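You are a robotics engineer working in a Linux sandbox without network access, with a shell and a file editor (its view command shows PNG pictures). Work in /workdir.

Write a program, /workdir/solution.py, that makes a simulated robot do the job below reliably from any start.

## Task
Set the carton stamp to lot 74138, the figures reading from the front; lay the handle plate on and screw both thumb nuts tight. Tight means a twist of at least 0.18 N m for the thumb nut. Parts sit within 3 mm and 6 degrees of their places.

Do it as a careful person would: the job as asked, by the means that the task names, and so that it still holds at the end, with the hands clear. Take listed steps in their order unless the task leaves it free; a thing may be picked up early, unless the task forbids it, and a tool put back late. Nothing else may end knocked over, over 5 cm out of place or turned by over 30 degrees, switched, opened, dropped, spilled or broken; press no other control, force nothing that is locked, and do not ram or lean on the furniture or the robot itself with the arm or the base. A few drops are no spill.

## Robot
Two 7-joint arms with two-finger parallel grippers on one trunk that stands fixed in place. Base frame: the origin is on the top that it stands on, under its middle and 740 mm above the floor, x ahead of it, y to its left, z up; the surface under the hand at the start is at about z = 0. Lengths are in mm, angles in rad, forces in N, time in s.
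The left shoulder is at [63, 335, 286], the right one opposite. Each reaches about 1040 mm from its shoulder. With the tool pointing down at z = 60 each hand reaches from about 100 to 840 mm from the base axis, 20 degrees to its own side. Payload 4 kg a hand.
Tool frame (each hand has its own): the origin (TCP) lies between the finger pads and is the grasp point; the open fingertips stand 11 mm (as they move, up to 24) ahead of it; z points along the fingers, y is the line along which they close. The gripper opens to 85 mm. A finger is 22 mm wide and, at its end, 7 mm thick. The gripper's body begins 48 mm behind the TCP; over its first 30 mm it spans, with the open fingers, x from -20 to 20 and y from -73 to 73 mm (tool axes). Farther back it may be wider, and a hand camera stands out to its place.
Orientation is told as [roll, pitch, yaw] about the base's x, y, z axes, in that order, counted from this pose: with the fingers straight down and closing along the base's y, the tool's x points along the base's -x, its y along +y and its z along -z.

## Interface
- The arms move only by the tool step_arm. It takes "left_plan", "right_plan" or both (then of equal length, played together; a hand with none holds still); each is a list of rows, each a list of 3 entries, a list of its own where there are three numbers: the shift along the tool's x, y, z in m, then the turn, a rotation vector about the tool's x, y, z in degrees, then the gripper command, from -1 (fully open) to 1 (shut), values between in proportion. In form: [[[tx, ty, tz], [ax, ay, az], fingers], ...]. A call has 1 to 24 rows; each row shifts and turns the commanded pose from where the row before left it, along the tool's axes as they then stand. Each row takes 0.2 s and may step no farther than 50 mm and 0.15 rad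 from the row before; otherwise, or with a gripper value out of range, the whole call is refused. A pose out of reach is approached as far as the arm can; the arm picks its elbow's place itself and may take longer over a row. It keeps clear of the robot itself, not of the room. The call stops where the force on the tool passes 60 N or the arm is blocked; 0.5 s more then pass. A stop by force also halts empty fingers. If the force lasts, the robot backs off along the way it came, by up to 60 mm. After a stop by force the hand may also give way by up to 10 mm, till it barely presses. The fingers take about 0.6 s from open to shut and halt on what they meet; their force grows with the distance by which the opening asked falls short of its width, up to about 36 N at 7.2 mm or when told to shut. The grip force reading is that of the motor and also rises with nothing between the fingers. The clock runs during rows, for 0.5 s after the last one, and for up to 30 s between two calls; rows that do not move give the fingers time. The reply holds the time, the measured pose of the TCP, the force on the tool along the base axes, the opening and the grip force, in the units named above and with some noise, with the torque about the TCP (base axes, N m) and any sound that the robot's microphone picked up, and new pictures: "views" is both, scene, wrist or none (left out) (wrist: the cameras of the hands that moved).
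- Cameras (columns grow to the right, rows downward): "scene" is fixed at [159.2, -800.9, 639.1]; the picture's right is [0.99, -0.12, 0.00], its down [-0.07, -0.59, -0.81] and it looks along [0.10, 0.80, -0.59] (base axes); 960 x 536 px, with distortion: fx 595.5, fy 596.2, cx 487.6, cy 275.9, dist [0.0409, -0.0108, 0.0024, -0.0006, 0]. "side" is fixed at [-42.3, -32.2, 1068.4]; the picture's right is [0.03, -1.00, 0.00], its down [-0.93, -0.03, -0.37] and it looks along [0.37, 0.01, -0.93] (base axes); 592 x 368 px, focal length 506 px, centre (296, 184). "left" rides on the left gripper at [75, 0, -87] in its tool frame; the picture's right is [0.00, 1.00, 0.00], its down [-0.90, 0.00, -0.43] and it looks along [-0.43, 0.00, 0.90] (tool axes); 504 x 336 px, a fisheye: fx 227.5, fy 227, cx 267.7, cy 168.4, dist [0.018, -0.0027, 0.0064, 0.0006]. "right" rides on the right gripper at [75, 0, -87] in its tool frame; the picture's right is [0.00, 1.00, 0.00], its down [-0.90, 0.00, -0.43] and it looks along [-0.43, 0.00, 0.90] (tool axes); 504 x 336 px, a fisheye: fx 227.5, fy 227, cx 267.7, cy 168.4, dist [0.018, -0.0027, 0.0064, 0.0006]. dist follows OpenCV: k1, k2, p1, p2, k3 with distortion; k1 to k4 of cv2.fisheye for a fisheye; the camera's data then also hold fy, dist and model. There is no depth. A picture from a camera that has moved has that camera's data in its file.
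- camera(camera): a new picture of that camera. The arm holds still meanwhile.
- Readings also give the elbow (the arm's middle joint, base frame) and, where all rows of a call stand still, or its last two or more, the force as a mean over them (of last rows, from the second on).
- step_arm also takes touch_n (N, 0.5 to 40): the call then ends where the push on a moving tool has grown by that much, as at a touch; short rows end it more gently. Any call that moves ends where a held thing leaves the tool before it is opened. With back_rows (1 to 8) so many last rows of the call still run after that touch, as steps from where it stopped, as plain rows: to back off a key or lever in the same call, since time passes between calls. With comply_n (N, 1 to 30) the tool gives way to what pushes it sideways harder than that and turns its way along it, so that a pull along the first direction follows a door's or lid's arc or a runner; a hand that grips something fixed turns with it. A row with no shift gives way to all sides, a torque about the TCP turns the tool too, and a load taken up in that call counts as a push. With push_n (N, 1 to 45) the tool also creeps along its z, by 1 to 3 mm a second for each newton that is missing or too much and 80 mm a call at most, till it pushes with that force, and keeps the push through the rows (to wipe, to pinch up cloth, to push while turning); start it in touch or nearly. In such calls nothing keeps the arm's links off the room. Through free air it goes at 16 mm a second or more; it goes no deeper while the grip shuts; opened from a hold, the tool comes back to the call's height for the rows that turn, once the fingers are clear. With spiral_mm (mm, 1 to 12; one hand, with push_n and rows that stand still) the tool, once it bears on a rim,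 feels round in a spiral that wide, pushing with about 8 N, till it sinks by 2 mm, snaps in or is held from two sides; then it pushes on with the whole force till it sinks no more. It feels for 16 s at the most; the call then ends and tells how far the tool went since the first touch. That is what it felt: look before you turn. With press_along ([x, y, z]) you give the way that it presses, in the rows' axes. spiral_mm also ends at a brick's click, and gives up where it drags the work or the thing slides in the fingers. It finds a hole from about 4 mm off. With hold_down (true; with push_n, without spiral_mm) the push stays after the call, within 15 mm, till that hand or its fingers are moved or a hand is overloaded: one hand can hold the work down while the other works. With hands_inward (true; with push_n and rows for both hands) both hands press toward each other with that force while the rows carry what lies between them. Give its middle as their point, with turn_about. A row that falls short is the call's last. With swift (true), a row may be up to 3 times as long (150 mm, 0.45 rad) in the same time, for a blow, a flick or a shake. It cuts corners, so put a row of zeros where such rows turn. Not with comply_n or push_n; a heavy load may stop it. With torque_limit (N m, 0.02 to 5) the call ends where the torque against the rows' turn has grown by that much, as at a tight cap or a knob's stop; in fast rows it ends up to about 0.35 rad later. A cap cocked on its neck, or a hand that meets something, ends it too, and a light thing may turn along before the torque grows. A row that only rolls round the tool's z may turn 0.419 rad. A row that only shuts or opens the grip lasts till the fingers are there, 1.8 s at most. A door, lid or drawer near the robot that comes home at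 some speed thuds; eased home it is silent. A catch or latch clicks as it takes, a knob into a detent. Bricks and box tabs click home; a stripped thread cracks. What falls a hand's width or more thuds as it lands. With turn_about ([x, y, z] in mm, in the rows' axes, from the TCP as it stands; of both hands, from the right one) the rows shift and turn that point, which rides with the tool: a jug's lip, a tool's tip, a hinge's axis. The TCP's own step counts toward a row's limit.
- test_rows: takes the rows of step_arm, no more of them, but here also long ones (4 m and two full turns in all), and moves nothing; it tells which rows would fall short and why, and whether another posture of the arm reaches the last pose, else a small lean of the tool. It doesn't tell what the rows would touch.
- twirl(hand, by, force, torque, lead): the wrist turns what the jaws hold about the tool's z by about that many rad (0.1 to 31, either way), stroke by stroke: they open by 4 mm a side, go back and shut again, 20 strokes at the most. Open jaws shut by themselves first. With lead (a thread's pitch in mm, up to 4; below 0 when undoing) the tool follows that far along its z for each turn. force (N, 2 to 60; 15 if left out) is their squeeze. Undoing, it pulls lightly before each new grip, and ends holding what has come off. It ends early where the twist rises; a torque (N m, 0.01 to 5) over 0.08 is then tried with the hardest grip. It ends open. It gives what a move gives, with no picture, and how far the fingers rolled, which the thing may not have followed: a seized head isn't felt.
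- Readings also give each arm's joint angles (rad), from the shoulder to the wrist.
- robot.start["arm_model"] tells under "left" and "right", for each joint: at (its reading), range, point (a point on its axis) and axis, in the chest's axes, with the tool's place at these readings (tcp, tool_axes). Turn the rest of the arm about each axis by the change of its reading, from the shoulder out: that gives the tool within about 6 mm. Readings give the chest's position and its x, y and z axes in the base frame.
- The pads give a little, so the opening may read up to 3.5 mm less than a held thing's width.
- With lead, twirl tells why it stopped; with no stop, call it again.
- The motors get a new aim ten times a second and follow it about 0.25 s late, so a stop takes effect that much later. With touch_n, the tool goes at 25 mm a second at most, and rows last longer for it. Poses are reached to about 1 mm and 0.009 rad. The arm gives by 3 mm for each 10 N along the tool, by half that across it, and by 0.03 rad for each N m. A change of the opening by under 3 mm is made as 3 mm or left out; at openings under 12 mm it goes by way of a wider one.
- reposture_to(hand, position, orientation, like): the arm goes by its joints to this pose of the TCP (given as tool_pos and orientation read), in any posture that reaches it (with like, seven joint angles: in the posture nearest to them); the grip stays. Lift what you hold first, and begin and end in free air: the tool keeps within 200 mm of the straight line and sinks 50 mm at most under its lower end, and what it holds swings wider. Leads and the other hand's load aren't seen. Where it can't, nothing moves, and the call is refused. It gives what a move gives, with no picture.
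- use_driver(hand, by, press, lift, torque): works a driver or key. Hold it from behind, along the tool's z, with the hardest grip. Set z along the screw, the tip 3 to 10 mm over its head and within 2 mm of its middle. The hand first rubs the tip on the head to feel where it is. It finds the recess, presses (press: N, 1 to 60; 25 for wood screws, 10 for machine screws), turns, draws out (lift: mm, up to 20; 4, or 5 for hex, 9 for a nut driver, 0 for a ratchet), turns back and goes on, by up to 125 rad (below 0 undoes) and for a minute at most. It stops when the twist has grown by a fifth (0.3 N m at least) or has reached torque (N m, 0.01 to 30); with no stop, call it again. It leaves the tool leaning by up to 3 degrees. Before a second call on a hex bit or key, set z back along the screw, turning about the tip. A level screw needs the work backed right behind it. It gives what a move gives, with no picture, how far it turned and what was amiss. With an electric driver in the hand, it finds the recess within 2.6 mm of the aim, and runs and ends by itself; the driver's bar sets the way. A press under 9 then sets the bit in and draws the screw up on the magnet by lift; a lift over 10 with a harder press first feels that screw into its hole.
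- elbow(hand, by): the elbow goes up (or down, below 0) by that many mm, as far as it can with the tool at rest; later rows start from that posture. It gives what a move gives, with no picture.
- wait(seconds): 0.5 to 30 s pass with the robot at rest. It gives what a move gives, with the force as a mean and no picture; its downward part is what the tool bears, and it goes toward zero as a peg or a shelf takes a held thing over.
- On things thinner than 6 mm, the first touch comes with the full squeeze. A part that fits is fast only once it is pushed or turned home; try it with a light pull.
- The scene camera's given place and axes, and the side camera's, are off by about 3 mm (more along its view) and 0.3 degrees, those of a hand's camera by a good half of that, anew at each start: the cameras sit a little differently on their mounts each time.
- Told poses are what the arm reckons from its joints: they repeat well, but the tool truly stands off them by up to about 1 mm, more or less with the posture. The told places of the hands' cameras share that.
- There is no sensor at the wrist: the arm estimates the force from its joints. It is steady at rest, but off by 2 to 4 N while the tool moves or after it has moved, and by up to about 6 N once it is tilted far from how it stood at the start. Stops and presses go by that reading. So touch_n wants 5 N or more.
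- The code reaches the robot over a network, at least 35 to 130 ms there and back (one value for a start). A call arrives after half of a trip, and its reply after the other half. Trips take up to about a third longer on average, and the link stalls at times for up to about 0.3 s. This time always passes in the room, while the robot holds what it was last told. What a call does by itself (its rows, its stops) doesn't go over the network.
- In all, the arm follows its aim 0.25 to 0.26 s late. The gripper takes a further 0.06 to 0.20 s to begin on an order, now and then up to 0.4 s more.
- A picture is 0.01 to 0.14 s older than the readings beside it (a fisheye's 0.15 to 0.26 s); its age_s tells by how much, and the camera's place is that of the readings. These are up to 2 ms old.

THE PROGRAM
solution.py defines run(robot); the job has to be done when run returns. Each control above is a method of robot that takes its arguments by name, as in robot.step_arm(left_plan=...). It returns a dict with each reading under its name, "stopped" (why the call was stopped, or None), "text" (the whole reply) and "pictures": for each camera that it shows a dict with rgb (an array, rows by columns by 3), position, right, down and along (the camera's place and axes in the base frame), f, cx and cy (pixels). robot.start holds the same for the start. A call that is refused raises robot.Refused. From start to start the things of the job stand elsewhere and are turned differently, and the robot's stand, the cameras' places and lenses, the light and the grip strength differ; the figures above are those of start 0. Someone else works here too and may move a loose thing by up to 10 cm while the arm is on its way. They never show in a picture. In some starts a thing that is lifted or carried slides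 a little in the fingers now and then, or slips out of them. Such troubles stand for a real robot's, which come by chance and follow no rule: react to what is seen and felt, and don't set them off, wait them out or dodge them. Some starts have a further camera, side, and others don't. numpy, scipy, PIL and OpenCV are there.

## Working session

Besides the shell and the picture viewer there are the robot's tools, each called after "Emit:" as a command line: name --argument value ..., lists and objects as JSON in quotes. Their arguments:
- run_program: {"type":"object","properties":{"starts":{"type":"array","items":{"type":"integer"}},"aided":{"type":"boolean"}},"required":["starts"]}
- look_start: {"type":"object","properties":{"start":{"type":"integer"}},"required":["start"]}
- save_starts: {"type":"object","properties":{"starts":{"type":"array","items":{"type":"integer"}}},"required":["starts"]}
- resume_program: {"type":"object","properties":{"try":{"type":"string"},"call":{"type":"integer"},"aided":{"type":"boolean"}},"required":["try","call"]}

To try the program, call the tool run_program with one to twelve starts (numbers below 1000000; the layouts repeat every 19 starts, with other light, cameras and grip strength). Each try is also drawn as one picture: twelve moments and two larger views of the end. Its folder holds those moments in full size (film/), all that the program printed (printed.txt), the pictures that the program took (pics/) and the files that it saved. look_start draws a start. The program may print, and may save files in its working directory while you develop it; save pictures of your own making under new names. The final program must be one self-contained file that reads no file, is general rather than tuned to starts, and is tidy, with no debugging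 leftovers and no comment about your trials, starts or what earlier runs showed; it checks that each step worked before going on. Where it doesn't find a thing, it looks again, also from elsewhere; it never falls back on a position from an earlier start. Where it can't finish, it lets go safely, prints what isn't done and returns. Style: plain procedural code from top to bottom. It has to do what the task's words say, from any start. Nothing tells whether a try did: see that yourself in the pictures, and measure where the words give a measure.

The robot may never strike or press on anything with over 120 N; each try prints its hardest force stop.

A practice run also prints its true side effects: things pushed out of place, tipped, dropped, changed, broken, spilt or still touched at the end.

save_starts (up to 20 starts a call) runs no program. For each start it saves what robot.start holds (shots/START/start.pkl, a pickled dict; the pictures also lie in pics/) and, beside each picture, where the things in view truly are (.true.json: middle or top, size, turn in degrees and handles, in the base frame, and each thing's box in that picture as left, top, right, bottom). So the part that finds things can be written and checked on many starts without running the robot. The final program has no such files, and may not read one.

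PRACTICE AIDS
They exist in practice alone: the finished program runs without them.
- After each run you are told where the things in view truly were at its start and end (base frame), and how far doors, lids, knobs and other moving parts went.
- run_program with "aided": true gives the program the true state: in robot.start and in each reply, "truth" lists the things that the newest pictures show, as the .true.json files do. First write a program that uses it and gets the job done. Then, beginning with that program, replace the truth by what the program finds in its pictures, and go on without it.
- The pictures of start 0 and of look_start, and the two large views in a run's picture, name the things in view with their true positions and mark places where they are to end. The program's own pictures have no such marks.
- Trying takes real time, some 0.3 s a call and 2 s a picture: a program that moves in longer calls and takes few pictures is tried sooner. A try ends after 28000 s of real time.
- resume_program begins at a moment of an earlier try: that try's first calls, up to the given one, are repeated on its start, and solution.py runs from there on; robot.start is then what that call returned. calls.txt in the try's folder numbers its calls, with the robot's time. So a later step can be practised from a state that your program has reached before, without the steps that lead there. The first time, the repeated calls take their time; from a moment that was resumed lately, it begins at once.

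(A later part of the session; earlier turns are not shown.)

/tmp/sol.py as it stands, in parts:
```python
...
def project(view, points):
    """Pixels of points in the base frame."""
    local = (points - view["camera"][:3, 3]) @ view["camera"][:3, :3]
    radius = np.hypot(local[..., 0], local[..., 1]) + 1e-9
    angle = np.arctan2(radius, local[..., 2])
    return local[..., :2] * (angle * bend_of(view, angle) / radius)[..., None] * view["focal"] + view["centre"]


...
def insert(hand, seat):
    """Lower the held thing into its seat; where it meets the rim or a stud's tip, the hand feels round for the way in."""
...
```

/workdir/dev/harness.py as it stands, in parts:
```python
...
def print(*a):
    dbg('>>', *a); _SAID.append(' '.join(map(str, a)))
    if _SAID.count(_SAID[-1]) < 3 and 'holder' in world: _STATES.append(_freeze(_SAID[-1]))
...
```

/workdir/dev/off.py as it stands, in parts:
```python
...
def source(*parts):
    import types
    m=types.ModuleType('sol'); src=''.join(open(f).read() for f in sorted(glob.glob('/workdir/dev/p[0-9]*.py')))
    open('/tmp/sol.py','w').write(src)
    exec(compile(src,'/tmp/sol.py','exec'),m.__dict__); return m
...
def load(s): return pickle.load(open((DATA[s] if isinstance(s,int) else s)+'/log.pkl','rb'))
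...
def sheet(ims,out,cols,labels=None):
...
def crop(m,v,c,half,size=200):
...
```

```bash
cd /workdir && cat > story.sh <<'EOF'
#!/bin/bash
# usage: story.sh RUN [from] [to]  -- the decisions of a run
grep -n "^>>\|^stock\|^staging\|^direct\|REFUSED\|^nut rise\|^plate slope\|^cradle\|^rack\|^board\|^leaflet" runs/$1/debug.txt | awk -F: -v a=${2:-0} -v b=${3:-99999} '$1>=a && $1<=b' | cut -c1-${W:-130} | awk '{k=$0; sub(/^[0-9]+:/,"",k); if(k!=p) print; p=k}'
EOF
chmod +x story.sh; ./story.sh 012_start18 | head -60
```

```text
19:cradle [298.23 -70.15  -0.28] -89.9 [0.63 0.69] [1.32 0.39]
20:board [ 302.73 -374.01   -0.58] -96.8 [0.63 0.82] [1.45 0.81 0.77 0.75]
21:rack [284.91 181.34  -0.73] -88.9 [0.54 0.47] [1.01 0.71 0.7  0.59]
22:leaflet [437.44  11.63   0.82] -101.2 [0.58 0.49] [1.07 0.76 0.76 0.67 0.38 0.36]
30:stock plate [ 323.97 -415.47   49.97] 0 None 1.27 True
37:stock nut [ 201.15 -408.9     7.51] 0 None 2.11 True
42:stock nut [ 267.26 -315.7    15.52] 0 None 2.07 True
52:stock type [148.99 241.06   9.71] 90 None 1.28 True
60:stock type [322.1  107.06  30.6 ] 0 2 1.13 True
66:stock type [320.13 207.09  30.6 ] 0 7 1.12 True
71:stock type [319.13 257.11  30.62] 0 0 1.11 True
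75:stock type [251.97 105.85  30.61] 0 8 1.08 True
81:stock type [251.15 155.89  30.63] 0 3 1.08 True
87:stock type [250.09 205.96  30.59] 0 5 1.05 True
94:stock type [265.62 354.34   9.69] 90 None 1.0 True
95:direct type 7 right 0.4 45.7
127:direct type 8 right 0.4 45.7
159:direct type 3 right 0.5 45.7
191:staging type right 11.8 2.3 2 45.7 25.7 [200.    20.     9.65] 90.0 [15. 15.]
195:>> the type is no longer where it was
200:>> the right arm finds no way to another posture
204:>> the left arm finds no way to another posture
205:>> no camera can be brought to look there
229:staging type right 6.8 2.3 1 45.7 25.7 [200.    20.     9.65] 90.0 [15. 15.]
233:>> the type is no longer where it was
313:staging type right 1.0 30 6 39.3 19.3 [200.    0.   19.4] 0.0 [0.71 0.  ]
317:>> the type is no longer where it was
361:direct type 3 right 2.0 45.7
426:staging type right 6.0 4.3 1 39.6 19.6 [200.     0.     9.65] 90.0 [0. 0.]
430:>> the type is no longer where it was
443:staging type left 10.3 3.9 1 39.6 19.6 [200.   -40.     9.65] 90.0 [45. 45.]
454:>> the fingers met something on their way down to the type
472:staging type right 8.2 4.3 1 39.6 19.6 [200.   -80.     9.65] 90.0 [0. 0.]
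480:>> the fingers did not close on the type
499:staging type left 10.3 4.3 1 39.6 19.6 [200.   -40.     9.65] 90.0 [45. 45.]
510:>> the fingers met something on their way down to the type
528:>> no hand can take the type where it lies
557:staging type right 4.7 2.5 1 45.7 25.7 [200.    0.   19.4] 0.0 [0. 0.]
561:>> the type is no longer where it was
588:staging type left 11.2 3.5 1 39.6 19.6 [200.   -40.     9.65] 90.0 [45. 45.]
599:>> the fingers met something on their way down to the type
615:>> a type is missing; looking over the table again
647:stock type [133.99 279.57   9.69] 90 None 0.98 True
694:stock type [ 303.93 -137.64   37.65] 90 None 0.89 False
795:stock type [296.08 -29.02  26.49] 0 None 0.77 True
846:stock type [276.02 315.81  12.85] 90 None 0.74 False
854:stock type [ 288.91 -146.25   22.15] 163 None 0.57 True
905:stock type [299.52 -92.02  26.5 ] 0 None 0.53 False
906:>> no hand can take the type where it lies
966:staging type left 14.4 3.9 1 45.7 25.7 [200.    20.     9.65] 90.0 [45. 45.]
983:>> the left arm cannot follow its path
984:>> no hand can take the type where it lies
1042:staging type left 9.4 4.6 1 39.6 19.6 [200.     0.     9.65] 90.0 [45. 45.]
1048:>> the fingers met something on their way down to the type
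1066:>> no hand can take the type where it lies
1086:staging type left 11.1 2.5 2 39.6 19.6 [200.     0.     9.65] 90.0 [45. 45.]
1097:>> the fingers met something on their way down to the type
1115:>> no hand can take the type where it lies
1123:staging type right 8.7 5.3 2 39.6 19.6 [200.    20.     9.65] 90.0 [30. 30.]
1129:>> the fingers met something on their way down to the type
```

View /workdir/runs/012_start18/film.png

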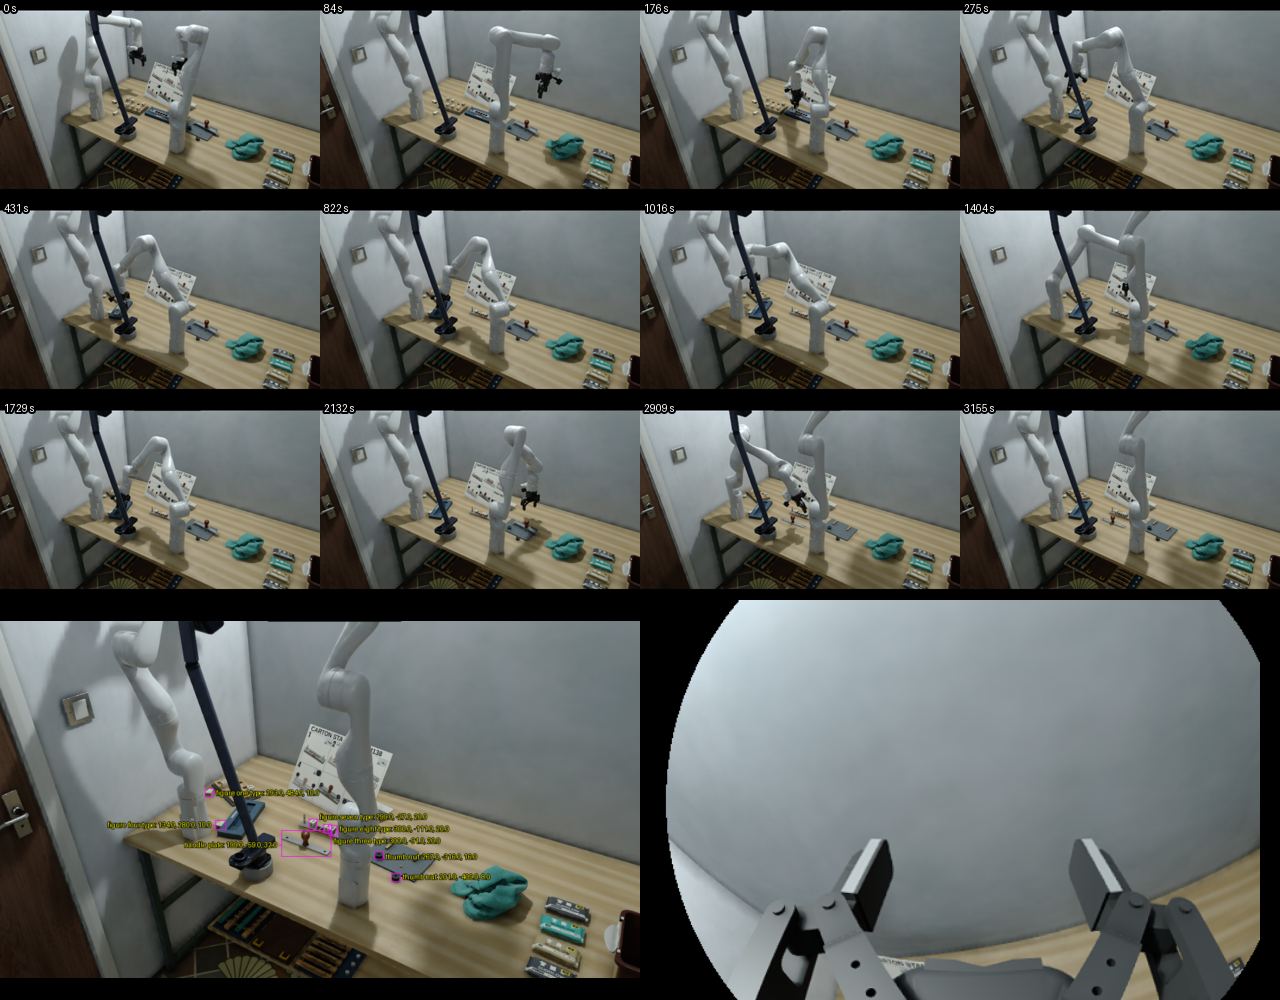

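```bash
cd /workdir && sed -n 186,235p runs/012_start18/debug.txt | cut -c1-210; cat /tmp/t7.py | head -30; python - <<'EOF'
import pickle,numpy as np
L=pickle.load(open('/workdir/runs/012_start18/log.pkl','rb'))['log']
last={}
for i,e in enumerate(L):
    for t in e['truth'] or []:
        if 'yaw' in t:
            k=t['name']; c=np.array(t['centre'])
            if k!='thumb nut' and k in last and np.linalg.norm(c-last[k])>8 and e['time']<700: print(i,e['call'],e['time'],k,last[k],c,t['yaw'])
            last[k]=c
EOF
```

```text
   [176] t=257.6 step_arm r  p=[306.3, -167.7, 87.0] o=[-0.003, 0.011, -2.623] gap=85.1 g=0.0 F=[1.0, -0.3, -0.8]
   [177] t=258.8 wait r {'seconds': 0.5} p=[306.5, -167.3, 87.0] o=[-0.003, 0.01, -2.619] gap=85.1 g=0.0 F=[1.0, -0.3, -0.9]
    agree type [ 297.94 -112.61   26.51] 0.0 [0.41 0.61]
    agree type [ 297.94 -112.61   26.51] 0.0 [0.45 0.83]
figure 8 [0.93 0.82 1.09]
staging type right 11.8 2.3 2 45.7 25.7 [200.    20.     9.65] 90.0 [15. 15.]
   [180] t=266.0 step_arm r  p=[139.5, 240.6, 82.7] o=[0.011, -0.258, 2.974] gap=46.7 g=2.6 F=[-0.9, -5.0, 1.0]
   [181] t=267.1 wait r {'seconds': 0.5} p=[139.6, 240.4, 82.8] o=[0.003, -0.26, 2.974] gap=46.4 g=1.3 F=[-0.1, -4.1, -0.4]
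    agree type [149.01 241.17   9.7 ] 90.0 [0.2  0.28]
>> the type is no longer where it was
   [184] t=269.8 step_arm r  p=[86.2, 211.3, 77.4] o=[-0.005, -0.347, 2.093] gap=85.1 g=0.1 F=[0.9, -1.2, -0.7]
   [185] t=271.0 wait r {'seconds': 0.5} p=[86.2, 211.4, 77.1] o=[-0.005, -0.347, 2.094] gap=85.1 g=0.1 F=[0.9, -1.1, -0.8]
    agree type [172.01 236.77  19.39] 0.0 [0.24 0.87]
    agree type [172.01 236.77  19.39] 0.0 [0.18 0.7 ]
>> the right arm finds no way to another posture
   [187] t=275.1 step_arm r  p=[85.8, 210.2, 257.9] o=[-0.012, -0.346, 2.098] gap=85.1 g=0.1 F=[0.7, -1.1, 0.6]
   [188] t=278.0 reposture_to r  p=[457.1, 53.9, 563.2] o=[-0.623, -0.501, 1.896] gap=85.1 g=0.0 F=[1.6, 0.9, 0.2] [ 0.81  0.08  0.15  1.24 -0.22  1.07 -2.04]
   [189] t=280.8 reposture_to r  p=[443.4, -328.9, 858.3] o=[-1.279, -0.32, 1.479] gap=85.1 g=0.0 F=[0.7, 1.9, -0.3] [-0.02 -0.25 -0.    0.91 -0.02  1.2  -1.89]
>> the left arm finds no way to another posture
>> no camera can be brought to look there
   [190] t=285.3 reposture_to l  p=[276.3, 296.9, 209.6] o=[0.0, -0.002, 2.091] gap=85.1 g=0.1 F=[0.4, -1.6, 0.9] [ 0.01 -0.08 -0.12  2.28 -0.01  0.94  0.92]
   [192] t=286.3 step_arm l  p=[276.7, 296.8, 209.7] o=[0.0, -0.002, 2.091] gap=85.1 g=0.0 F=[0.4, -1.6, 0.9]
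   [193] t=287.4 wait r {'seconds': 0.5} p=[443.9, -328.5, 857.8] o=[-1.278, -0.32, 1.479] gap=85.1 g=0.0 F=[0.7, 1.8, -0.5]
   [196] t=290.6 step_arm l  p=[148.5, 87.8, 165.2] o=[0.0, 0.003, 1.567] gap=85.1 g=0.1 F=[-0.6, 0.9, 1.3]
   [197] t=291.7 wait r {'seconds': 0.5} p=[443.9, -328.6, 857.8] o=[-1.278, -0.32, 1.479] gap=85.1 g=0.0 F=[0.8, 1.7, -0.5]
  near [250.64 246.64  41.4 ] 1.187666461453518
   [200] t=306.2 step_arm l  p=[319.6, 276.4, 102.2] o=[0.004, 0.009, 1.567] gap=85.1 g=0.3 F=[-1.0, -1.4, 0.1]
   [201] t=307.3 wait r {'seconds': 0.5} p=[444.0, -328.6, 857.7] o=[-1.278, -0.32, 1.479] gap=85.1 g=0.1 F=[0.7, 1.7, -0.3]
   [204] t=311.0 step_arm l  p=[245.0, 224.9, 100.0] o=[0.347, 0.002, -0.003] gap=85.1 g=0.0 F=[0.6, 0.2, 0.0]
   [205] t=312.1 wait r {'seconds': 0.5} p=[443.9, -328.6, 857.8] o=[-1.278, -0.32, 1.479] gap=85.1 g=0.0 F=[0.7, 1.7, -0.4]
    agree type [256.66 253.28  31.65] 90.0 [0.24 0.43]
    agree type [256.66 253.28  31.65] 90.0 [0.29 0.57]
   [207] t=315.1 step_arm l  p=[244.8, 225.5, 169.7] o=[0.344, 0.0, 0.0] gap=85.1 g=0.2 F=[-0.5, -0.6, -1.6]
   [208] t=317.6 reposture_to l  p=[480.2, 176.1, 427.3] o=[-0.389, -0.279, 0.937] gap=85.1 g=0.1 F=[-1.4, -1.2, -0.6] [-0.03  0.02 -0.52  1.57  0.23  1.13  1.72]
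   [209] t=320.1 reposture_to l  p=[443.6, 328.7, 858.1] o=[-1.291, -0.012, 1.566] gap=85.1 g=0.0 F=[-1.6, -2.4, -1.7] [ 0.02 -0.25  0.01  0.9   0.01  1.2   1.58]
   [210] t=323.5 reposture_to r  p=[538.1, 56.5, 545.2] o=[-0.638, 0.117, 2.414] gap=85.1 g=0.0 F=[0.7, 0.2, -0.1] [ 0.66  0.32 -0.02  0.9   0.    1.27 -1.37]
   [211] t=326.0 reposture_to r  p=[189.8, 291.1, 169.5] o=[0.0, 0.0, -2.618] gap=85.1 g=0.1 F=[1.1, -1.1, -0.9] [ 1.35  0.9  -0.04  0.9   0.03  1.34 -0.85]
   [213] t=327.2 step_arm r  p=[190.6, 291.1, 103.3] o=[-0.004, 0.0, -2.62] gap=85.1 g=0.0 F=[0.5, -1.0, 0.1]
   [214] t=328.4 wait r {'seconds': 0.5} p=[190.5, 290.8, 103.2] o=[-0.004, 0.0, -2.62] gap=85.1 g=0.1 F=[0.5, -0.8, 0.0]
    agree type [247.46 248.23  26.02] 0.7 [0.66 0.7 ]
    agree type [247.46 248.23  26.02] 0.7 [0.68 0.38]
    agree type [247.46 248.23  26.02] 0.7 [0.55 0.78]
figure 7 [0.94 0.69 1.49]
staging type right 6.8 2.3 1 45.7 25.7 [200.    20.     9.65] 90.0 [15. 15.]
   [217] t=337.4 step_arm r  p=[268.1, 362.4, 83.4] o=[0.002, -0.26, 1.287] gap=46.4 g=0.1 F=[0.5, -0.6, 0.3]
   [218] t=338.6 wait r {'seconds': 0.5} p=[268.1, 362.4, 83.6] o=[0.002, -0.262, 1.287] gap=46.4 g=0.1 F=[0.5, -0.7, 0.3]
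    agree type [265.68 354.59   9.68] 90.0 [ 0.09 -1.04]
>> the type is no longer where it was
   [221] t=343.6 step_arm r  p=[281.0, 338.9, 69.1] o=[-0.351, -0.002, -2.616] gap=85.1 g=0.1 F=[-0.1, -0.5, 0.3]
   [222] t=344.7 wait r {'seconds': 0.5} p=[280.9, 338.9, 68.3] o=[-0.347, -0.002, -2.614] gap=85.1 g=0.1 F=[-0.2, -0.8, -0.2]
import sys; sys.path.insert(0,'dev')
from off import *
L=load(sys.argv[1]); 
if len(sys.argv)==2:
    print(*[f"{i}:{e['call']}:{e['tag'][:9]}" for i,e in enumerate(L['log'])])
else:
    I=list(map(int,sys.argv[2].split(','))); z=sys.argv[3] if len(sys.argv)>3 else 'c'
    ims=[L['log'][i]['view']['rgb'] for i in I]
    if z=='c': ims=[cv2.resize(255*(im[110:270,170:370]/255.)**.7,None,fx=2,fy=2,interpolation=cv2.INTER_CUBIC) for im in ims]
    sheet(ims,'v1.png',4 if z=='c' else 3,I)
9 45 96.1 new soap bar [ 243. -905.   11.] [ 334. -905.   11.] -89.0
9 45 96.1 new soap bar [ 334. -905.   11.] [ 152. -905.   11.] -94.0
21 98 169.6 figure seven type [320. 207.  31.] [321. 207.  80.] -89.0
22 102 173.5 figure seven type [321. 207.  80.] [297. -28.  76.] -90.0
23 105 176.0 figure seven type [297. -28.  76.] [298. -27.  59.] -90.0
24 114 186.4 figure seven type [298. -27.  59.] [298. -28.  27.] -90.0
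27 128 203.3 figure eight type [252. 106.  31.] [252. 106.  81.] -90.0
28 132 206.6 figure eight type [252. 106.  81.] [ 298. -112.   76.] -91.0
29 135 209.1 figure eight type [ 298. -112.   76.] [ 298. -112.   59.] -90.0
30 144 219.3 figure eight type [ 298. -112.   59.] [ 298. -112.   27.] -90.0
33 158 237.6 figure three type [251. 156.  31.] [252. 155.  80.] -89.0
34 162 241.6 figure three type [252. 155.  80.] [298. -91.  77.] -90.0
35 165 244.0 figure three type [298. -91.  77.] [299. -91.  59.] -90.0
36 174 254.8 figure three type [299. -91.  59.] [298. -92.  27.] -90.0
38 182 267.1 figure seven type [298. -28.  27.] [247. 250.  29.] -164.0
38 182 267.1 figure four type [149. 241.  10.] [134. 280.  10.] -166.0
38 182 267.1 figure one type [266. 354.  10.] [293. 484.  10.] -154.0
38 182 267.1 figure three type [298. -92.  27.] [187. 234.  29.] -164.0
38 182 267.1 figure eight type [ 298. -112.   27.] [167. 228.  29.] -164.0
38 182 267.1 type holder [298. -70.  41.] [207. 241.  43.] -164.0
38 182 267.1 setting cradle [298. -70.  12.] [207. 238.  12.] -164.0
38 182 267.1 figure two type [322. 107.  31.] [367. 322.  31.] -115.0
38 182 267.1 type rack [286. 181.  11.] [365. 405.  11.] -114.0
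38 182 267.1 figure five type [250. 206.  31.] [343. 442.  31.] -113.0
38 182 267.1 figure zero type [319. 257.  31.] [428. 459.  31.] -114.0
70 338 580.0 figure seven type [248. 249.  27.] [248. 247.  68.] -166.0
70 338 580.0 figure three type [187. 231.  27.] [187. 232.  76.] -166.0
70 338 580.0 figure eight type [167. 225.  27.] [167. 227.  73.] -166.0
70 338 580.0 type holder [208. 237.  41.] [209. 237.  83.] -166.0
71 342 584.5 figure seven type [248. 247.  68.] [299. -27.  68.] -90.0
71 342 584.5 figure three type [187. 232.  76.] [299. -90.  75.] -90.0
71 342 584.5 figure eight type [167. 227.  73.] [ 299. -111.   70.] -89.0
71 342 584.5 type holder [209. 237.  83.] [298. -68.  82.] -90.0
72 345 586.9 figure seven type [299. -27.  68.] [300. -26.  53.] -89.0
72 345 586.9 figure three type [299. -90.  75.] [300. -89.  61.] -89.0
72 345 586.9 figure eight type [ 299. -111.   70.] [ 300. -110.   57.] -89.0
72 345 586.9 type holder [298. -68.  82.] [299. -68.  68.] -89.0
73 354 597.4 figure seven type [300. -26.  53.] [299. -27.  20.] -89.0
73 354 597.4 figure three type [300. -89.  61.] [299. -91.  20.] -89.0
73 354 597.4 figure eight type [ 300. -110.   57.] [ 300. -111.   20.] -90.0
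73 354 597.4 type holder [299. -68.  68.] [299. -70.  29.] -89.0
```

```bash
cd /workdir && cat > moved.py <<'EOF'
import pickle,numpy as np,sys
L=pickle.load(open(f'/workdir/runs/{sys.argv[1]}/log.pkl','rb'))['log']
last={}
for i,e in enumerate(L):
    for t in e['truth'] or []:
        if 'yaw' in t and (len(sys.argv)<3 or any(w in t['name'] for w in sys.argv[2:])):
            k=t['name']; c=np.array(t['centre'])
            if k!='thumb nut' and 'soap' not in k and k in last and np.linalg.norm(c-last[k])>3: print(i,e['call'],e['time'],k,last[k],c,t['yaw'])
            last[k]=c
EOF
./story.sh 012_start6 | head -75; python moved.py 012_start6 seven four | head -30
```

```text
18:cradle [348.37 -70.41   0.77] -89.8 [0.55 0.71] [1.26 0.52]
19:board [ 339.29 -321.48    0.42] -91.1 [0.6  0.82] [1.42 0.78 0.69 0.76]
20:rack [332.05 184.35  -0.15] -89.9 [0.5  0.42] [0.92 0.63 0.63 0.57]
21:leaflet [493.75 -62.97   1.99] -84.4 [0.54 0.41] [0.95 0.77 0.77 0.72 0.63 0.67]
29:stock plate [ 256.47 -481.37   16.  ] 90 None 1.09 True
36:stock nut [ 333.23 -361.82   15.52] 0 None 2.19 True
43:stock nut [ 294.95 -236.73   15.53] 0 None 1.99 True
51:stock type [367.85 110.68  30.6 ] 0 2 1.16 True
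57:stock type [367.98 260.43  30.61] 0 0 1.15 True
64:stock type [222.7  270.49   9.64] 90 None 1.15 True
69:stock type [297.83 110.46  30.61] 0 8 1.14 True
93:stock type [349.17 125.08  34.85] 90 None 1.12 False
101:stock type [297.32 260.7   30.63] 0 1 1.08 True
105:stock type [297.28 210.67  30.61] 0 5 1.08 True
110:stock type [477.28 197.35  19.38] 180 None 0.88 True
136:stock type [346.57 -71.49  26.5 ] 0 None 0.63 False
137:direct type 8 right 0.4 45.7
169:direct type 1 right 0.4 45.7
201:staging type right 4.6 2.8 1 45.7 25.7 [220.    20.     9.65] 90.0 [0. 0.]
226:staging type right 7.5 3.4 1 35.2 15.2 [220.   -80.    12.85] 90.0 [45. 45.]
236:>> the right hand cannot bring the type where it is wanted
252:staging type right 2.1 1.2 1 45.7 25.7 [220.   20.   19.4] 0.0 [30. 60.]
277:direct type 3 right 0.4 45.7
311:staging type right 8.4 3.6 2 35.2 15.2 [220.   -40.    12.85] 90.0 [60. 30.]
341:staging type left 4.0 2.2 1 39.3 19.3 [ 220.  -140.    19.4] 0.0 [30. 60.]
371:direct type 7 left 1.6 45.7
403:>> a type is missing; looking over the table again
430:stock type [297.18 210.37  30.63] 0 5 1.11 True
436:stock type [367.1  110.66  30.64] 0 2 1.08 True
471:stock type [522.   144.06  28.27] 127 None 1.07 False
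475:stock type [367.02 260.71  30.6 ] 0 0 1.04 True
504:stock type [ 326.34 -356.81   27.4 ] 180 None 0.35 False
534:stock type [ 286.12 -289.14   27.4 ] 0 None 0.34 False
535:>> a type is missing; looking over the table again
565:stock type [297.57 210.66  30.6 ] 0 5 1.05 True
571:stock type [367.19 260.61  30.62] 0 0 1.01 True
606:stock type [519.96 151.37  19.4 ] 0 None 1.01 False
611:stock type [367.63 110.41  30.63] 0 2 0.98 True
640:stock type [ 550.22 -277.68   39.85] 31 None 0.54 False
669:stock type [532.91 151.37  19.4 ] 0 None 0.5 False
670:>> a type is missing; looking over the table again
676:>> the left arm cannot follow its path
698:stock type [367.46 260.19  30.6 ] 0 0 1.12 True
706:stock type [367.75 110.    30.64] 0 2 1.09 True
712:stock type [297.69 210.55  30.63] 0 5 1.02 True
735:stock type [458.2  151.38  14.48] 93 None 1.02 False
760:stock type [ 286.19 -286.28   27.4 ] 0 None 0.35 False
761:>> a type is missing; looking over the table again
814:stock type [541.87 152.57  19.4 ] 0 None 1.05 False
823:stock type [367.68 259.6   30.6 ] 0 0 1.04 True
831:stock type [297.41 209.47  30.59] 0 5 1.02 True
836:stock type [367.37 109.79  30.61] 0 2 0.99 True
842:>> the left arm finds no way to another posture
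844:>> no camera can be brought to look there
870:stock type [533.96 153.22  19.4 ] 0 None 0.56 False
871:>> a type is missing; looking over the table again
901:stock type [367.77 110.45  30.63] 0 2 1.14 True
909:stock type [297.32 210.11  30.6 ] 0 5 1.12 True
931:stock type [461.   152.26   9.65] 90 None 1.1 False
937:stock type [367.12 260.64  30.63] 0 0 1.08 True
945:stock type [347.83 -69.66  26.52] 0 1 0.73 True
946:staging plate right 6.0 2.4 1 52.0 32.0 [220.   -80.    15.33] 86.0 [0.   4.06]
970:staging plate right 4.0 2.4 1 52.0 32.0 [ 180. -180.   32.] 0.0 [27.07 60.  ]
994:direct plate None left 2.4 52.0
1030:direct nut None right 2.6 47.8
1065:nut rise 8.646782289256791
1095:nut rise 1.9272572325505024
1096:direct nut None right 1.4 47.8
1128:nut rise 1.9272572325505024
1129:nut rise 8.574737518569847
1145:nut rise 1.9272572325505024
1146:nut rise 1.3862818594106514
1147:nut rise 1.9272572325505024
1148:nut rise 1.3862818594106514
1195:plate slope -0.10758978685776457 [348.48 -68.52  77.91]
53 243 329.3 figure seven type [478. 196.  20.] [477. 197.  70.] -77.0
54 247 333.2 figure seven type [477. 197.  70.] [477. 197. 106.] -77.0
55 254 344.7 figure seven type [477. 197. 106.] [477. 197.  20.] -77.0
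69 329 453.5 figure seven type [477. 197.  20.] [477. 198.  70.] -77.0
70 333 460.4 figure seven type [477. 198.  70.] [220. -21.  38.] -30.0
71 342 469.2 figure seven type [220. -21.  38.] [220. -21.  13.] -30.0
74 364 505.3 figure seven type [220. -21.  13.] [220. -20.  63.] -29.0
75 368 510.1 figure seven type [220. -20.  63.] [ 221. -141.   44.] -29.0
76 377 520.1 figure seven type [ 221. -141.   44.] [ 220. -141.   20.] -29.0
79 391 535.0 figure seven type [ 220. -141.   20.] [ 220. -141.   69.] -28.0
80 395 539.3 figure seven type [ 220. -141.   69.] [348. -27.  74.] -90.0
81 398 541.5 figure seven type [348. -27.  74.] [348. -29.  60.] -89.0
82 407 551.6 figure seven type [348. -29.  60.] [349. -28.  27.] -90.0
```

```bash
cd /workdir && sed -n 70,136p runs/012_start6/debug.txt | grep -v "wait r" | cut -c1-140 | head -48; cat > /tmp/t14.py <<'EOF'
import sys; sys.path.insert(0,'dev')
from off import *
m=source(); L=load(sys.argv[1]); c=np.array(eval(sys.argv[2]),float); half=float(sys.argv[3]); far=float(sys.argv[4]); ims=[];lab=[]
for i,e in enumerate(L['log']):
    v=e['view']; d=np.linalg.norm(v['camera'][:3,3]-c); uv=m.project(v,c)
    if d<far and 20<uv[0]<490 and 10<uv[1]<300 and (len(sys.argv)<6 or eval(sys.argv[5])):
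        ims.append(255*(crop(m,v,c,half)[0]/255.)**.8); lab.append(f"{i}:{e['call']} {d:.0f}")
sheet(ims[:24],'v1.png',6,lab)
EOF
python /tmp/t14.py runs/012_start6 "(461,150,10)" 60 450 "i<25 or i>84"
```

```text
   [75] t=131.6 step_arm r  p=[456.7, 152.0, 75.6] o=[0.002, 0.0, -0.525] gap=85.3 g=0.0 F=[1.7, 0.4, 1.6]
   [79] t=138.4 step_arm r  p=[431.2, 80.9, 75.1] o=[0.0, 0.002, 3.138] gap=85.3 g=0.1 F=[0.3, -0.2, 0.7]
   [84] t=142.9 step_arm r  p=[430.1, 219.0, 69.8] o=[0.004, 0.002, 3.14] gap=85.3 g=0.1 F=[0.5, 0.5, 1.4]
   [88] t=149.1 step_arm r  p=[415.1, 89.3, 70.1] o=[0.002, -0.002, -1.043] gap=85.3 g=0.0 F=[2.0, -1.7, 1.0]
   [92] t=151.9 step_arm r  p=[332.7, 94.0, 210.1] o=[0.005, -0.002, -1.044] gap=85.3 g=0.0 F=[1.8, 0.4, 0.7]
   [96] t=157.4 step_arm r  p=[477.0, 11.2, 208.7] o=[0.0, 0.0, -3.14] gap=85.3 g=0.1 F=[1.3, -0.2, 1.9]
  near [465.05 147.59  19.4 ] 0.9498978926948105
   [100] t=164.9 step_arm r  p=[436.5, 77.8, 79.7] o=[0.002, -0.002, -3.142] gap=85.3 g=0.1 F=[0.1, -1.4, 1.1]
   [104] t=167.8 step_arm r  p=[435.6, 216.0, 80.2] o=[0.003, -0.002, 3.142] gap=85.3 g=0.0 F=[1.2, -2.2, 0.8]
   [108] t=173.4 step_arm r  p=[420.6, 86.9, 80.0] o=[-0.002, 0.002, -1.044] gap=85.3 g=0.0 F=[3.6, 0.3, 1.8]
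   [112] t=178.8 step_arm r  p=[435.4, 78.0, 80.8] o=[0.002, 0.002, 3.142] gap=85.3 g=0.1 F=[1.2, -0.6, 0.3]
  near [349.17 125.08  34.85] 0.4427337783940661
stock type [349.17 125.08  34.85] 90 None 1.12 False
   [116] t=181.9 step_arm r  p=[305.4, 183.7, 91.0] o=[0.002, -0.002, -2.615] gap=85.3 g=0.0 F=[0.4, -0.8, 0.2]
   [120] t=184.7 step_arm r  p=[235.5, 303.4, 90.7] o=[0.004, -0.003, -2.616] gap=85.3 g=0.1 F=[2.2, -2.8, 1.1]
    agree type [297.32 260.7   30.63] 0.0 [0.65 0.27]
    agree type [297.32 260.7   30.63] 0.0 [0.56 0.3 ]
figure 1 [0.94 0.67 1.14]
stock type [297.32 260.7   30.63] 0 1 1.08 True
    agree type [297.28 210.67  30.61] 0.0 [0.56 0.1 ]
    agree type [297.28 210.67  30.61] 0.0 [0.64 0.33]
figure 5 [0.95 0.82 0.94]
stock type [297.28 210.67  30.61] 0 5 1.08 True
    agree type [477.28 197.35  19.38] 180.0 [0.55 0.32]
    agree type [477.28 197.35  19.38] 180.0 [0.51 0.17]
    agree type [477.28 197.35  19.38] 180.0 [0.66 0.14]
figure 0 [0. 0. 0.]
stock type [477.28 197.35  19.38] 180 None 0.88 True
   [124] t=192.9 step_arm r  p=[288.6, -27.9, 87.3] o=[-0.005, 0.0, -2.616] gap=85.3 g=0.0 F=[0.8, -0.6, 1.7]
   [128] t=196.2 step_arm r  p=[357.6, -147.2, 87.2] o=[-0.002, -0.002, -2.616] gap=85.3 g=0.1 F=[1.2, -1.4, 2.7]
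    agree type [345.94 -91.2   26.5 ] 0.0 [ 0.3  -0.51]
    agree type [345.94 -91.2   26.5 ] 0.0 [ 0.37 -0.43]
   [132] t=202.7 step_arm r  p=[341.1, -147.0, 86.8] o=[0.002, 0.003, -0.52] gap=85.3 g=0.1 F=[3.4, -0.5, 1.2]
    agree type [346.44 -91.04  26.51] 0.0 [ 0.22 -0.45]
    agree type [346.44 -91.04  26.51] 0.0 [ 0.3 -0.5]
    agree type [346.44 -91.04  26.51] 0.0 [ 0.34 -0.45]
    agree type [348.18 -72.02  26.51] 0.0 [ 0.34 -0.45]
    agree type [348.18 -72.02  26.51] 0.0 [ 0.27 -0.57]
   [136] t=208.3 step_arm r  p=[335.7, -49.2, 82.7] o=[-0.002, -0.349, -1.047] gap=85.3 g=0.0 F=[1.8, -0.1, 3.7]
    agree type [348.46 -71.81  26.49] 0.0 [ 0.28 -0.5 ]
    agree type [348.46 -71.81  26.49] 0.0 [ 0.34 -0.46]
    agree type [348.46 -71.81  26.49] 0.0 [ 0.24 -0.59]
    agree type [348.72 -71.6   26.49] 0.0 [ 0.28 -0.49]
    agree type [348.72 -71.6   26.49] 0.0 [ 0.34 -0.47]
   [140] t=213.9 step_arm r  p=[305.7, 2.2, 211.9] o=[0.002, 0.0, -1.047] gap=85.3 g=0.0 F=[1.4, -1.5, 0.3]
   [144] t=217.7 step_arm r  p=[477.3, -128.2, 209.4] o=[-0.005, -0.002, -2.096] gap=85.3 g=0.0 F=[-1.1, 0.3, 0.6]
  near [346.57 -71.49  26.5 ] 0.5395195850332519
stock type [346.57 -71.49  26.5 ] 0 None 0.63 False
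```

View /workdir/v1.png

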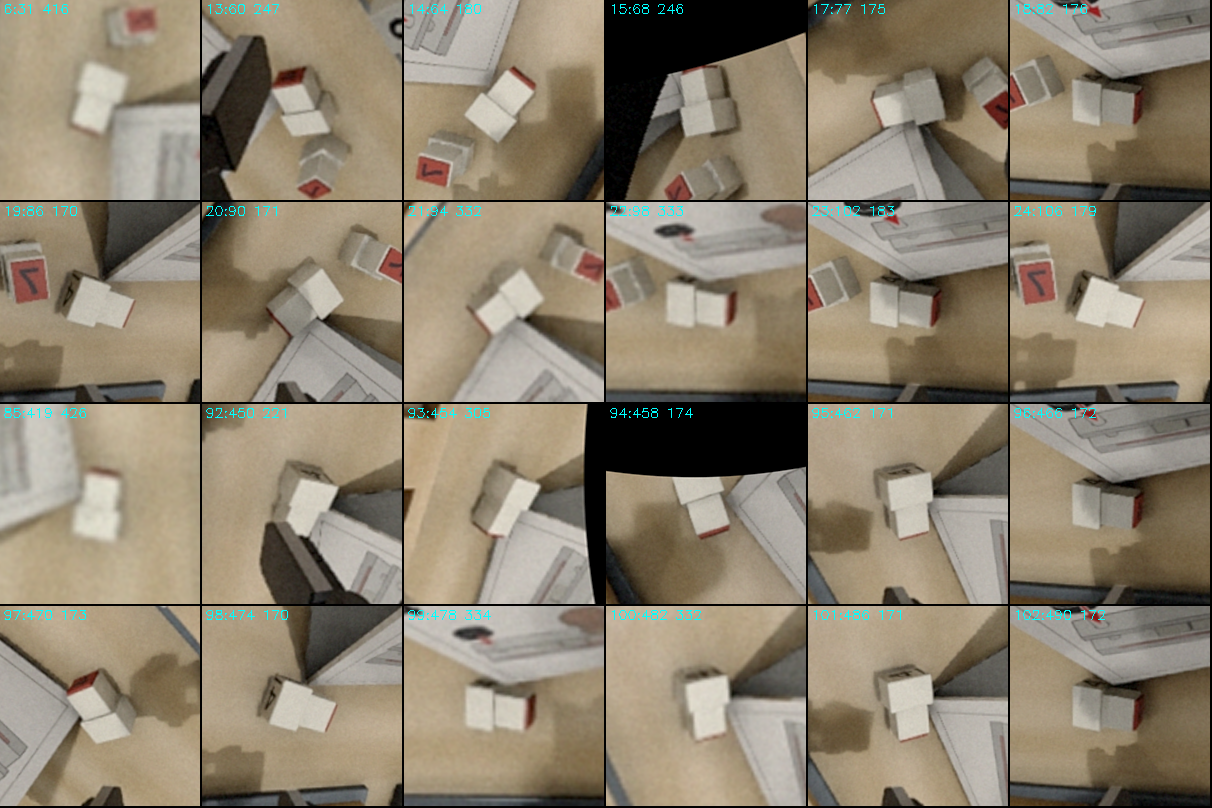

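```bash
cd /workdir && for s in 3 4 5; do echo "== $s"; ./story.sh 012_start$s | grep -v "stock\|nut rise" | tail -n +5 | cut -c1-100; done; grep -h twirl runs/012_start4/debug.txt | sed 's/{.*}//; s/o=\[[^]]*\]//' | cut -c1-250
```

```text
== 3
90:direct type 3 right 0.4 45.7
122:direct type 4 right 1.1 45.7
154:direct type 8 right 0.4 45.7
186:staging type right 3.4 0.7 1 45.7 25.7 [200.  -20.   19.4] 0.0 [41.14 45.  ]
212:direct type 1 right 0.5 45.7
245:staging type right 6.2 2.3 2 45.7 25.7 [200.    20.     9.65] 90.0 [15. 15.]
270:staging type right 2.8 1.2 1 45.7 25.7 [ 200.  -100.    19.4] 0.0 [30. 60.]
295:direct type 7 right 1.2 45.7
329:direct plate None right 0.7 52.0
360:staging nut right 2.7 1.7 1 47.8 27.8 [ 200.  -120.     7.5] 0.0 [15. 15.]
384:staging nut right 5.1 0.6 1 47.8 27.8 [200.  -40.    7.5] 0.0 [19.53 45.  ]
394:>> the right hand cannot bring the nut where it is wanted
414:direct nut None left 0.5 47.8
462:staging nut left 4.3 1.0 1 47.8 27.8 [ 200.  -120.     7.5] 0.0 [18.95 30.  ]
488:direct nut None left 1.1 47.8
603:plate slope 0.04540164022700628 [298.86 -69.92  77.67]
606:>> The stamp is set to lot 74138, with both nuts tight.
== 4
113:staging type right 1.8 0.8 1 45.7 25.7 [380.  280.   19.4] 0.0 [20.96 15.  ]
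138:direct type 4 right 0.4 45.7
170:direct type 7 right 0.4 45.7
202:direct type 8 right 0.9 45.7
234:staging type right 5.5 2.8 1 58.8 38.8 [380.   280.     9.65] 90.0 [0. 0.]
259:staging type right 13.1 2.2 1 35.2 15.2 [360.   220.    12.85] 90.0 [15. 15.]
284:staging type right 2.8 0.7 1 45.7 25.7 [420.  240.   19.4] 0.0 [40.39 45.  ]
310:direct type 3 right 0.5 45.7
342:staging type right 1.9 1.0 1 39.3 19.3 [380.  280.   19.4] 0.0 [30. 60.]
367:direct type 1 right 1.0 45.7
405:staging plate right 4.4 6.6 1 52.0 32.0 [ 460. -440.   32.] 0.0 [36.95 60.  ]
431:direct plate None right 6.5 52.0
462:staging nut left 4.5 0.5 1 47.8 27.8 [380.  280.    7.5] 0.0 [15. 15.]
470:>> the nut is no longer where it was
480:direct nut None left 2.3 47.8
489:>> the nut is no longer where it was
494:staging nut left 3.2 0.9 1 47.8 27.8 [380.  260.    7.5] 0.0 [15.8 15. ]
518:direct nut None left 1.0 47.8
567:>> the nut did not turn on its stud as it should (None)
568:direct nut None left 1.7 47.8
572:>> the nut is no longer where it was
578:direct nut None left 7.4 47.8
658:>> the nut did not turn on its stud as it should (it turns too hard, or the strokes slip, at abo
717:plate slope 0.2627999027412551 [247.5  -21.82  78.7 ]
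720:>> The stamp is set to lot 74138, with both nuts tight.
== 5
107:direct type 7 right 0.5 45.7
139:direct type 4 right 1.0 45.7
194:>> the type does not go into its seat
214:staging type right 6.1 1.4 1 33.7 25.7 [ 460.  -300.    19.4] 0.0 [30. 60.]
241:direct type 8 right 1.6 45.7
274:staging type right 4.8 2.5 1 39.3 19.3 [200.    40.    12.85] 90.0 [8.25 0.  ]
299:staging type right 7.0 3.6 2 39.3 19.3 [200.   -80.    12.85] 90.0 [15. 15.]
325:staging type right 2.6 0.8 1 39.3 19.3 [ 420.  -260.    19.4] 0.0 [30. 60.]
350:direct type 3 right 1.0 45.7
382:staging type left 4.2 0.9 1 39.3 19.3 [200.  -80.   19.4] 0.0 [45. 45.]
412:direct type 1 left 1.6 45.7
446:direct type 4 left 1.2 45.7
481:direct plate None right 2.6 52.0
517:staging nut right 2.5 0.7 1 47.8 27.8 [ 420.  -260.     7.5] 0.0 [15.52 15.  ]
541:direct nut None left 2.6 47.8
595:direct nut None left 0.6 47.8
714:plate slope -0.3669489613072088 [296.08 -69.25  78.08]
717:>> The stamp is set to lot 74138, with both nuts tight.
   [550] t=782.8 twirl l  p=[247.8, 58.3, 88.8]  gap=41.2 g=0.1 F=[-0.2, 0.7, -1.2] fingers rolled: 17.453 strokes: 6 [ 0.15  0.86 -1.28  2.17  1.05  1.    2.83]
   [551] t=842.2 twirl l  p=[248.0, 58.8, 88.0]  gap=39.2 g=0.2 F=[-0.3, 1.6, -2.0] fingers rolled: 12.566 strokes: 5 [ 0.15  0.86 -1.28  2.17  1.06  1.    2.84]
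   [606] t=966.1 twirl l  p=[246.4, -102.2, 90.2]  gap=41.5 g=0.1 F=[-1.7, -0.2, -1.2] fingers rolled: 17.715 strokes: 6 [ 0.56  0.93 -1.07  1.71  0.94  1.09  2.69]
   [607] t=1038.0 twirl l  p=[246.0, -101.2, 90.3]  gap=42.0 g=0.0 F=[-1.7, 0.5, -0.7] fingers rolled: 15.882 strokes: 6 [ 0.54  0.94 -1.1   1.72  0.95  1.09  2.87]
   [624] t=1092.4 twirl l  p=[246.3, -101.8, 84.7]  gap=42.5 g=0.0 F=[-1.2, 0.3, -1.5] fingers rolled: 5.463 strokes: 5 stopped: the twist at the wrist rose to the torque asked for [ 0.9   0.7  -0.42  1.71  0.38  0.82  0.52]
   [641] t=1140.9 twirl l  p=[247.5, 58.6, 82.7]  gap=40.8 g=0.0 F=[-0.9, 0.3, -0.7] fingers rolled: 3.264 strokes: 4 stopped: it turns too hard, or the strokes slip, at about 0.19 N m [ 0.54  0.52 -0.56  2.18  0.5   0.59  0.8 ]
   [658] t=1186.3 twirl l  p=[247.8, 58.4, 83.2]  gap=41.2 g=0.0 F=[-3.8, 0.4, -1.6] fingers rolled: 3.526 strokes: 4 stopped: the twist at the wrist rose to the torque asked for [ 0.56  0.5  -0.53  2.18  0.47  0.57  0.55]
   [675] t=1214.3 twirl l  p=[246.4, -100.8, 82.3]  gap=39.5 g=0.1 F=[-2.6, 0.3, -1.2] fingers rolled: 0.017 strokes: 2 stopped: the twist at the wrist rose to the torque asked for [ 0.9   0.69 -0.39  1.72  0.35  0.8  -0.14]
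   [696] t=1249.8 twirl l  p=[248.4, 58.7, 81.2]  gap=41.2 g=0.0 F=[-1.1, -0.8, -1.2] fingers rolled: 0.192 strokes: 2 stopped: the twist at the wrist rose to the torque asked for [ 0.94  0.44 -0.02  2.2   0.    0.5  -1.22]
```

```bash
cd /workdir && sed -n '545,585p' runs/012_start4/debug.txt | grep -v "wait r" | sed 's/o=\[[^]]*\]//' | cut -c1-170; echo; sed -n '150,196p' runs/012_start5/debug.txt | grep -v "wait r" | sed 's/g=[0-9.]* //' | cut -c1-200
```

```text
   [537] t=703.5 step_arm l  p=[256.1, -15.1, 127.6]  gap=85.2 g=0.1 F=[-0.2, -0.2, -0.7]
   [541] t=706.8 step_arm l  p=[186.8, 105.1, 127.6]  gap=85.2 g=0.1 F=[0.0, -1.0, -0.5]
    agree nut [247.41  59.06  69.34] 0.0 [0.69 0.95]
    agree nut [247.41  59.06  69.34] 0.0 [0.57 1.21]
nut rise 8.144452846705505
   [545] t=712.5 step_arm l  p=[247.2, 60.0, 139.1]  gap=48.5 g=0.0 F=[-1.3, -0.8, -1.0]
    agree nut [247.5   59.14  69.22] 0.0 [0.56 1.2 ]
   [548] t=714.8 step_arm l  p=[247.1, 60.7, 127.5]  gap=48.5 g=0.1 F=[-1.0, -0.3, -0.1]
   [549] t=716.9 step_arm l {'touch_n': 10} p=[247.4, 58.5, 89.6]  gap=48.5 g=0.1 F=[-0.7, 0.2, -0.6]
   [550] t=782.8 twirl l {'by': 17.718582566246432, 'torque': 0.3, 'lead': np.float64(1.25)} p=[247.8, 58.3, 88.8]  gap=41.2 g=0.1 F=[-0.2, 0.7, -1.2] fingers rolled: 17.
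   [551] t=842.2 twirl l {'by': 17.718582566246432, 'torque': 0.3, 'lead': np.float64(1.25)} p=[248.0, 58.8, 88.0]  gap=39.2 g=0.2 F=[-0.3, 1.6, -2.0] fingers rolled: 12.
   [552] t=843.5 step_arm l  p=[248.0, 58.8, 88.0]  gap=42.5 g=0.0 F=[-0.3, 1.6, -1.9]
   [553] t=844.7 step_arm l  p=[247.6, 58.7, 137.7]  gap=42.5 g=0.0 F=[-1.9, 0.8, 0.6]
   [555] t=846.6 step_arm l  p=[244.6, 63.5, 126.3]  gap=85.2 g=0.1 F=[0.4, -0.3, -1.8]
   [559] t=851.6 step_arm l  p=[308.1, 13.5, 124.4]  gap=85.2 g=0.0 F=[-1.3, 0.5, -2.0]
    agree nut [248.19  57.8   66.95] 30.4 [0.67 0.49]
    agree nut [248.19  57.8   66.95] 30.4 [0.34 0.92]
>> the nut did not turn on its stud as it should (None)
direct nut None left 1.7 47.8
   [563] t=857.0 step_arm l  p=[247.9, 47.3, 134.7]  gap=48.5 g=0.2 F=[1.4, -0.5, -0.9]
    agree nut [248.06  59.46  62.7 ] 0.0 [0.58 0.38]
>> the nut is no longer where it was
   [567] t=860.3 step_arm l  p=[293.4, 117.9, 129.0]  gap=85.2 g=0.2 F=[0.0, -1.3, -1.5]
    agree nut [247.83  59.4   62.92] 0.0 [0.48 0.44]
    agree nut [247.83  59.4   62.92] 0.0 [0.59 0.46]
nut rise 1.7219067070635887
direct nut None left 7.4 47.8
   [571] t=864.4 step_arm l  p=[378.9, 260.3, 78.2]  gap=48.5 g=0.0 F=[-0.4, -0.2, -0.3]
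    agree nut [379.69 259.85   7.5 ] 0.0 [0.64 1.02]
   [574] t=866.5 step_arm l  p=[378.4, 260.1, 66.2]  gap=48.5 g=0.1 F=[-0.4, 0.6, -0.7]
   [575] t=868.7 step_arm l {'touch_n': 10} p=[379.5, 259.6, 27.6]  gap=48.5 g=0.1 F=[-0.9, -1.7, 0.8]
   [576] t=870.4 step_arm l  p=[379.5, 259.6, 27.7]  gap=26.0 g=22.3 F=[-0.9, -1.6, 0.7]
   [577] t=871.5 step_arm l  p=[380.4, 259.6, 78.0]  gap=26.0 g=22.0 F=[0.4, 0.4, -1.0]

  in hand type [ 0.1  -0.    0.01] [ 0.   0.1 -0. ] 0.5 0.5 [298.37 -49.07  74.95]
  holder [297.98 -69.44  28.  ] -90.21 0.89
   [144] t=220.2 step_arm r  p=[298.1, -47.1, 90.3] o=[-0.002, -0.014, 1.562] gap=26.0 F=[3.5, -0.6, 0.7]
  in hand type [0.08 0.01 0.01] [-0.    0.06  0.  ] 0.48 0.48 [297.85 -48.05  59.42]
  holder [298.05 -69.32  28.01] -90.27 0.86
   [147] t=222.2 step_arm r  p=[297.8, -47.2, 84.0] o=[0.002, -0.007, 1.573] gap=26.0 F=[2.5, 1.6, 0.9]
   [148] t=223.0 step_arm r  p=[298.3, -46.4, 82.2] o=[-0.004, 0.0, 1.562] gap=26.0 F=[-0.4, -0.2, 0.9]
   [149] t=225.3 step_arm r {'touch_n': 6} p=[298.1, -47.2, 69.5] o=[0.002, -0.007, 1.562] gap=26.0 F=[1.0, -1.3, 1.0] stopped in row 9 (right hand): the force on the tool changed by as much as was as
  DEPTH type [-0.06 -0.13 11.92]
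   [150] t=242.5 step_arm r {'push_n': 8, 'spiral_mm': 3} p=[297.7, -47.8, 69.1] o=[0.007, -0.014, 1.597] gap=26.0 F=[0.2, -1.9, 7.4] the right tool went since the first touch: [-0.6, -0.6, -0.2]
  DEPTH type [-0.46 -0.73 11.52]
   [151] t=243.7 step_arm r  p=[297.8, -48.1, 90.1] o=[0.007, -0.016, 1.597] gap=26.0 F=[0.9, -0.6, -1.1]
  in hand type [ 0.02 -0.01  0.01] [ 0.    0.06 -0.  ] 0.52 0.52 [297.62 -49.12  58.91]
  holder [297.58 -70.17  28.  ] -90.28 0.87
   [155] t=247.3 step_arm r  p=[297.4, -47.9, 90.7] o=[-0.003, -0.005, 1.562] gap=26.0 F=[0.5, -1.1, 1.1]
  in hand type [ 0.01 -0.    0.01] [-0.    0.05  0.  ] 0.48 0.48 [297.56 -49.4   59.61]
  holder [297.48 -70.25  28.  ] -90.34 0.86
   [158] t=249.4 step_arm r  p=[297.9, -47.8, 84.8] o=[-0.002, -0.004, 1.562] gap=26.0 F=[2.0, -0.3, 1.1]
   [159] t=250.2 step_arm r  p=[297.1, -48.3, 81.0] o=[0.004, -0.012, 1.562] gap=26.0 F=[2.0, -1.2, 0.1]
   [160] t=252.6 step_arm r {'touch_n': 6} p=[297.6, -47.9, 69.2] o=[0.0, -0.009, 1.567] gap=26.0 F=[1.8, -0.2, 1.5] stopped in row 9 (right hand): the force on the tool changed by as much as was aske
  DEPTH type [-0.    0.13 11.6 ]
   [161] t=269.8 step_arm r {'push_n': 8, 'spiral_mm': 3} p=[299.8, -49.5, 68.0] o=[0.028, -0.04, 1.567] gap=26.0 F=[3.3, -0.9, 8.3] the right tool went since the first touch: [2.2, -1.6, -0.9]
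  DEPTH type [ 2.2  -1.47 10.4 ]
   [162] t=271.0 step_arm r  p=[297.9, -49.5, 89.1] o=[0.029, -0.038, 1.569] gap=26.0 F=[-0.5, 0.2, -1.1]
  in hand type [-0.05 -0.01  0.01] [ 0.    0.07 -0.  ] 0.48 0.48 [296.82 -49.72  58.09]
  holder [297.58 -70.47  28.01] -90.27 0.85
   [166] t=274.6 step_arm r  p=[297.9, -48.5, 90.6] o=[0.0, -0.005, 1.567] gap=26.0 F=[-0.5, 0.3, -0.2]
  in hand type [-0.01  0.    0.01] [-0.    0.07  0.  ] 0.51 0.51 [297.91 -49.64  59.59]
  holder [297.65 -70.6   28.02] -90.34 0.86
   [169] t=276.7 step_arm r  p=[297.9, -47.9, 84.7] o=[0.002, -0.005, 1.567] gap=26.0 F=[0.6, -0.3, 1.4]
   [170] t=277.5 step_arm r  p=[297.3, -49.2, 80.8] o=[0.0, -0.018, 1.559] gap=26.0 F=[0.2, 0.7, 1.3]
   [171] t=279.9 step_arm r {'touch_n': 6} p=[297.5, -48.5, 68.9] o=[-0.002, -0.016, 1.564] gap=26.0 F=[1.3, -0.2, 3.3] stopped in row 9 (right hand): the force on the tool changed by as much as was a
  DEPTH type [-0.26  0.02 11.28]
   [172] t=288.1 step_arm r {'push_n': 8, 'spiral_mm': 3} p=[297.4, -46.7, 68.1] o=[0.004, -0.004, 1.576] gap=26.0 F=[-0.9, -3.3, 2.6] the right tool went since the first touch: [-0.2, 1.9, -0.4] stop
  DEPTH type [-0.36  1.82 10.48]
   [173] t=289.2 step_arm r  p=[296.9, -46.9, 92.7] o=[0.004, -0.005, 1.576] gap=26.0 F=[0.4, 0.5, -0.1]
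>> the type does not go into its seat
   [175] t=291.8 step_arm r  p=[298.0, -47.2, 129.6] o=[0.002, -0.003, 1.578] gap=26.0 F=[1.4, 0.4, 0.0]
```

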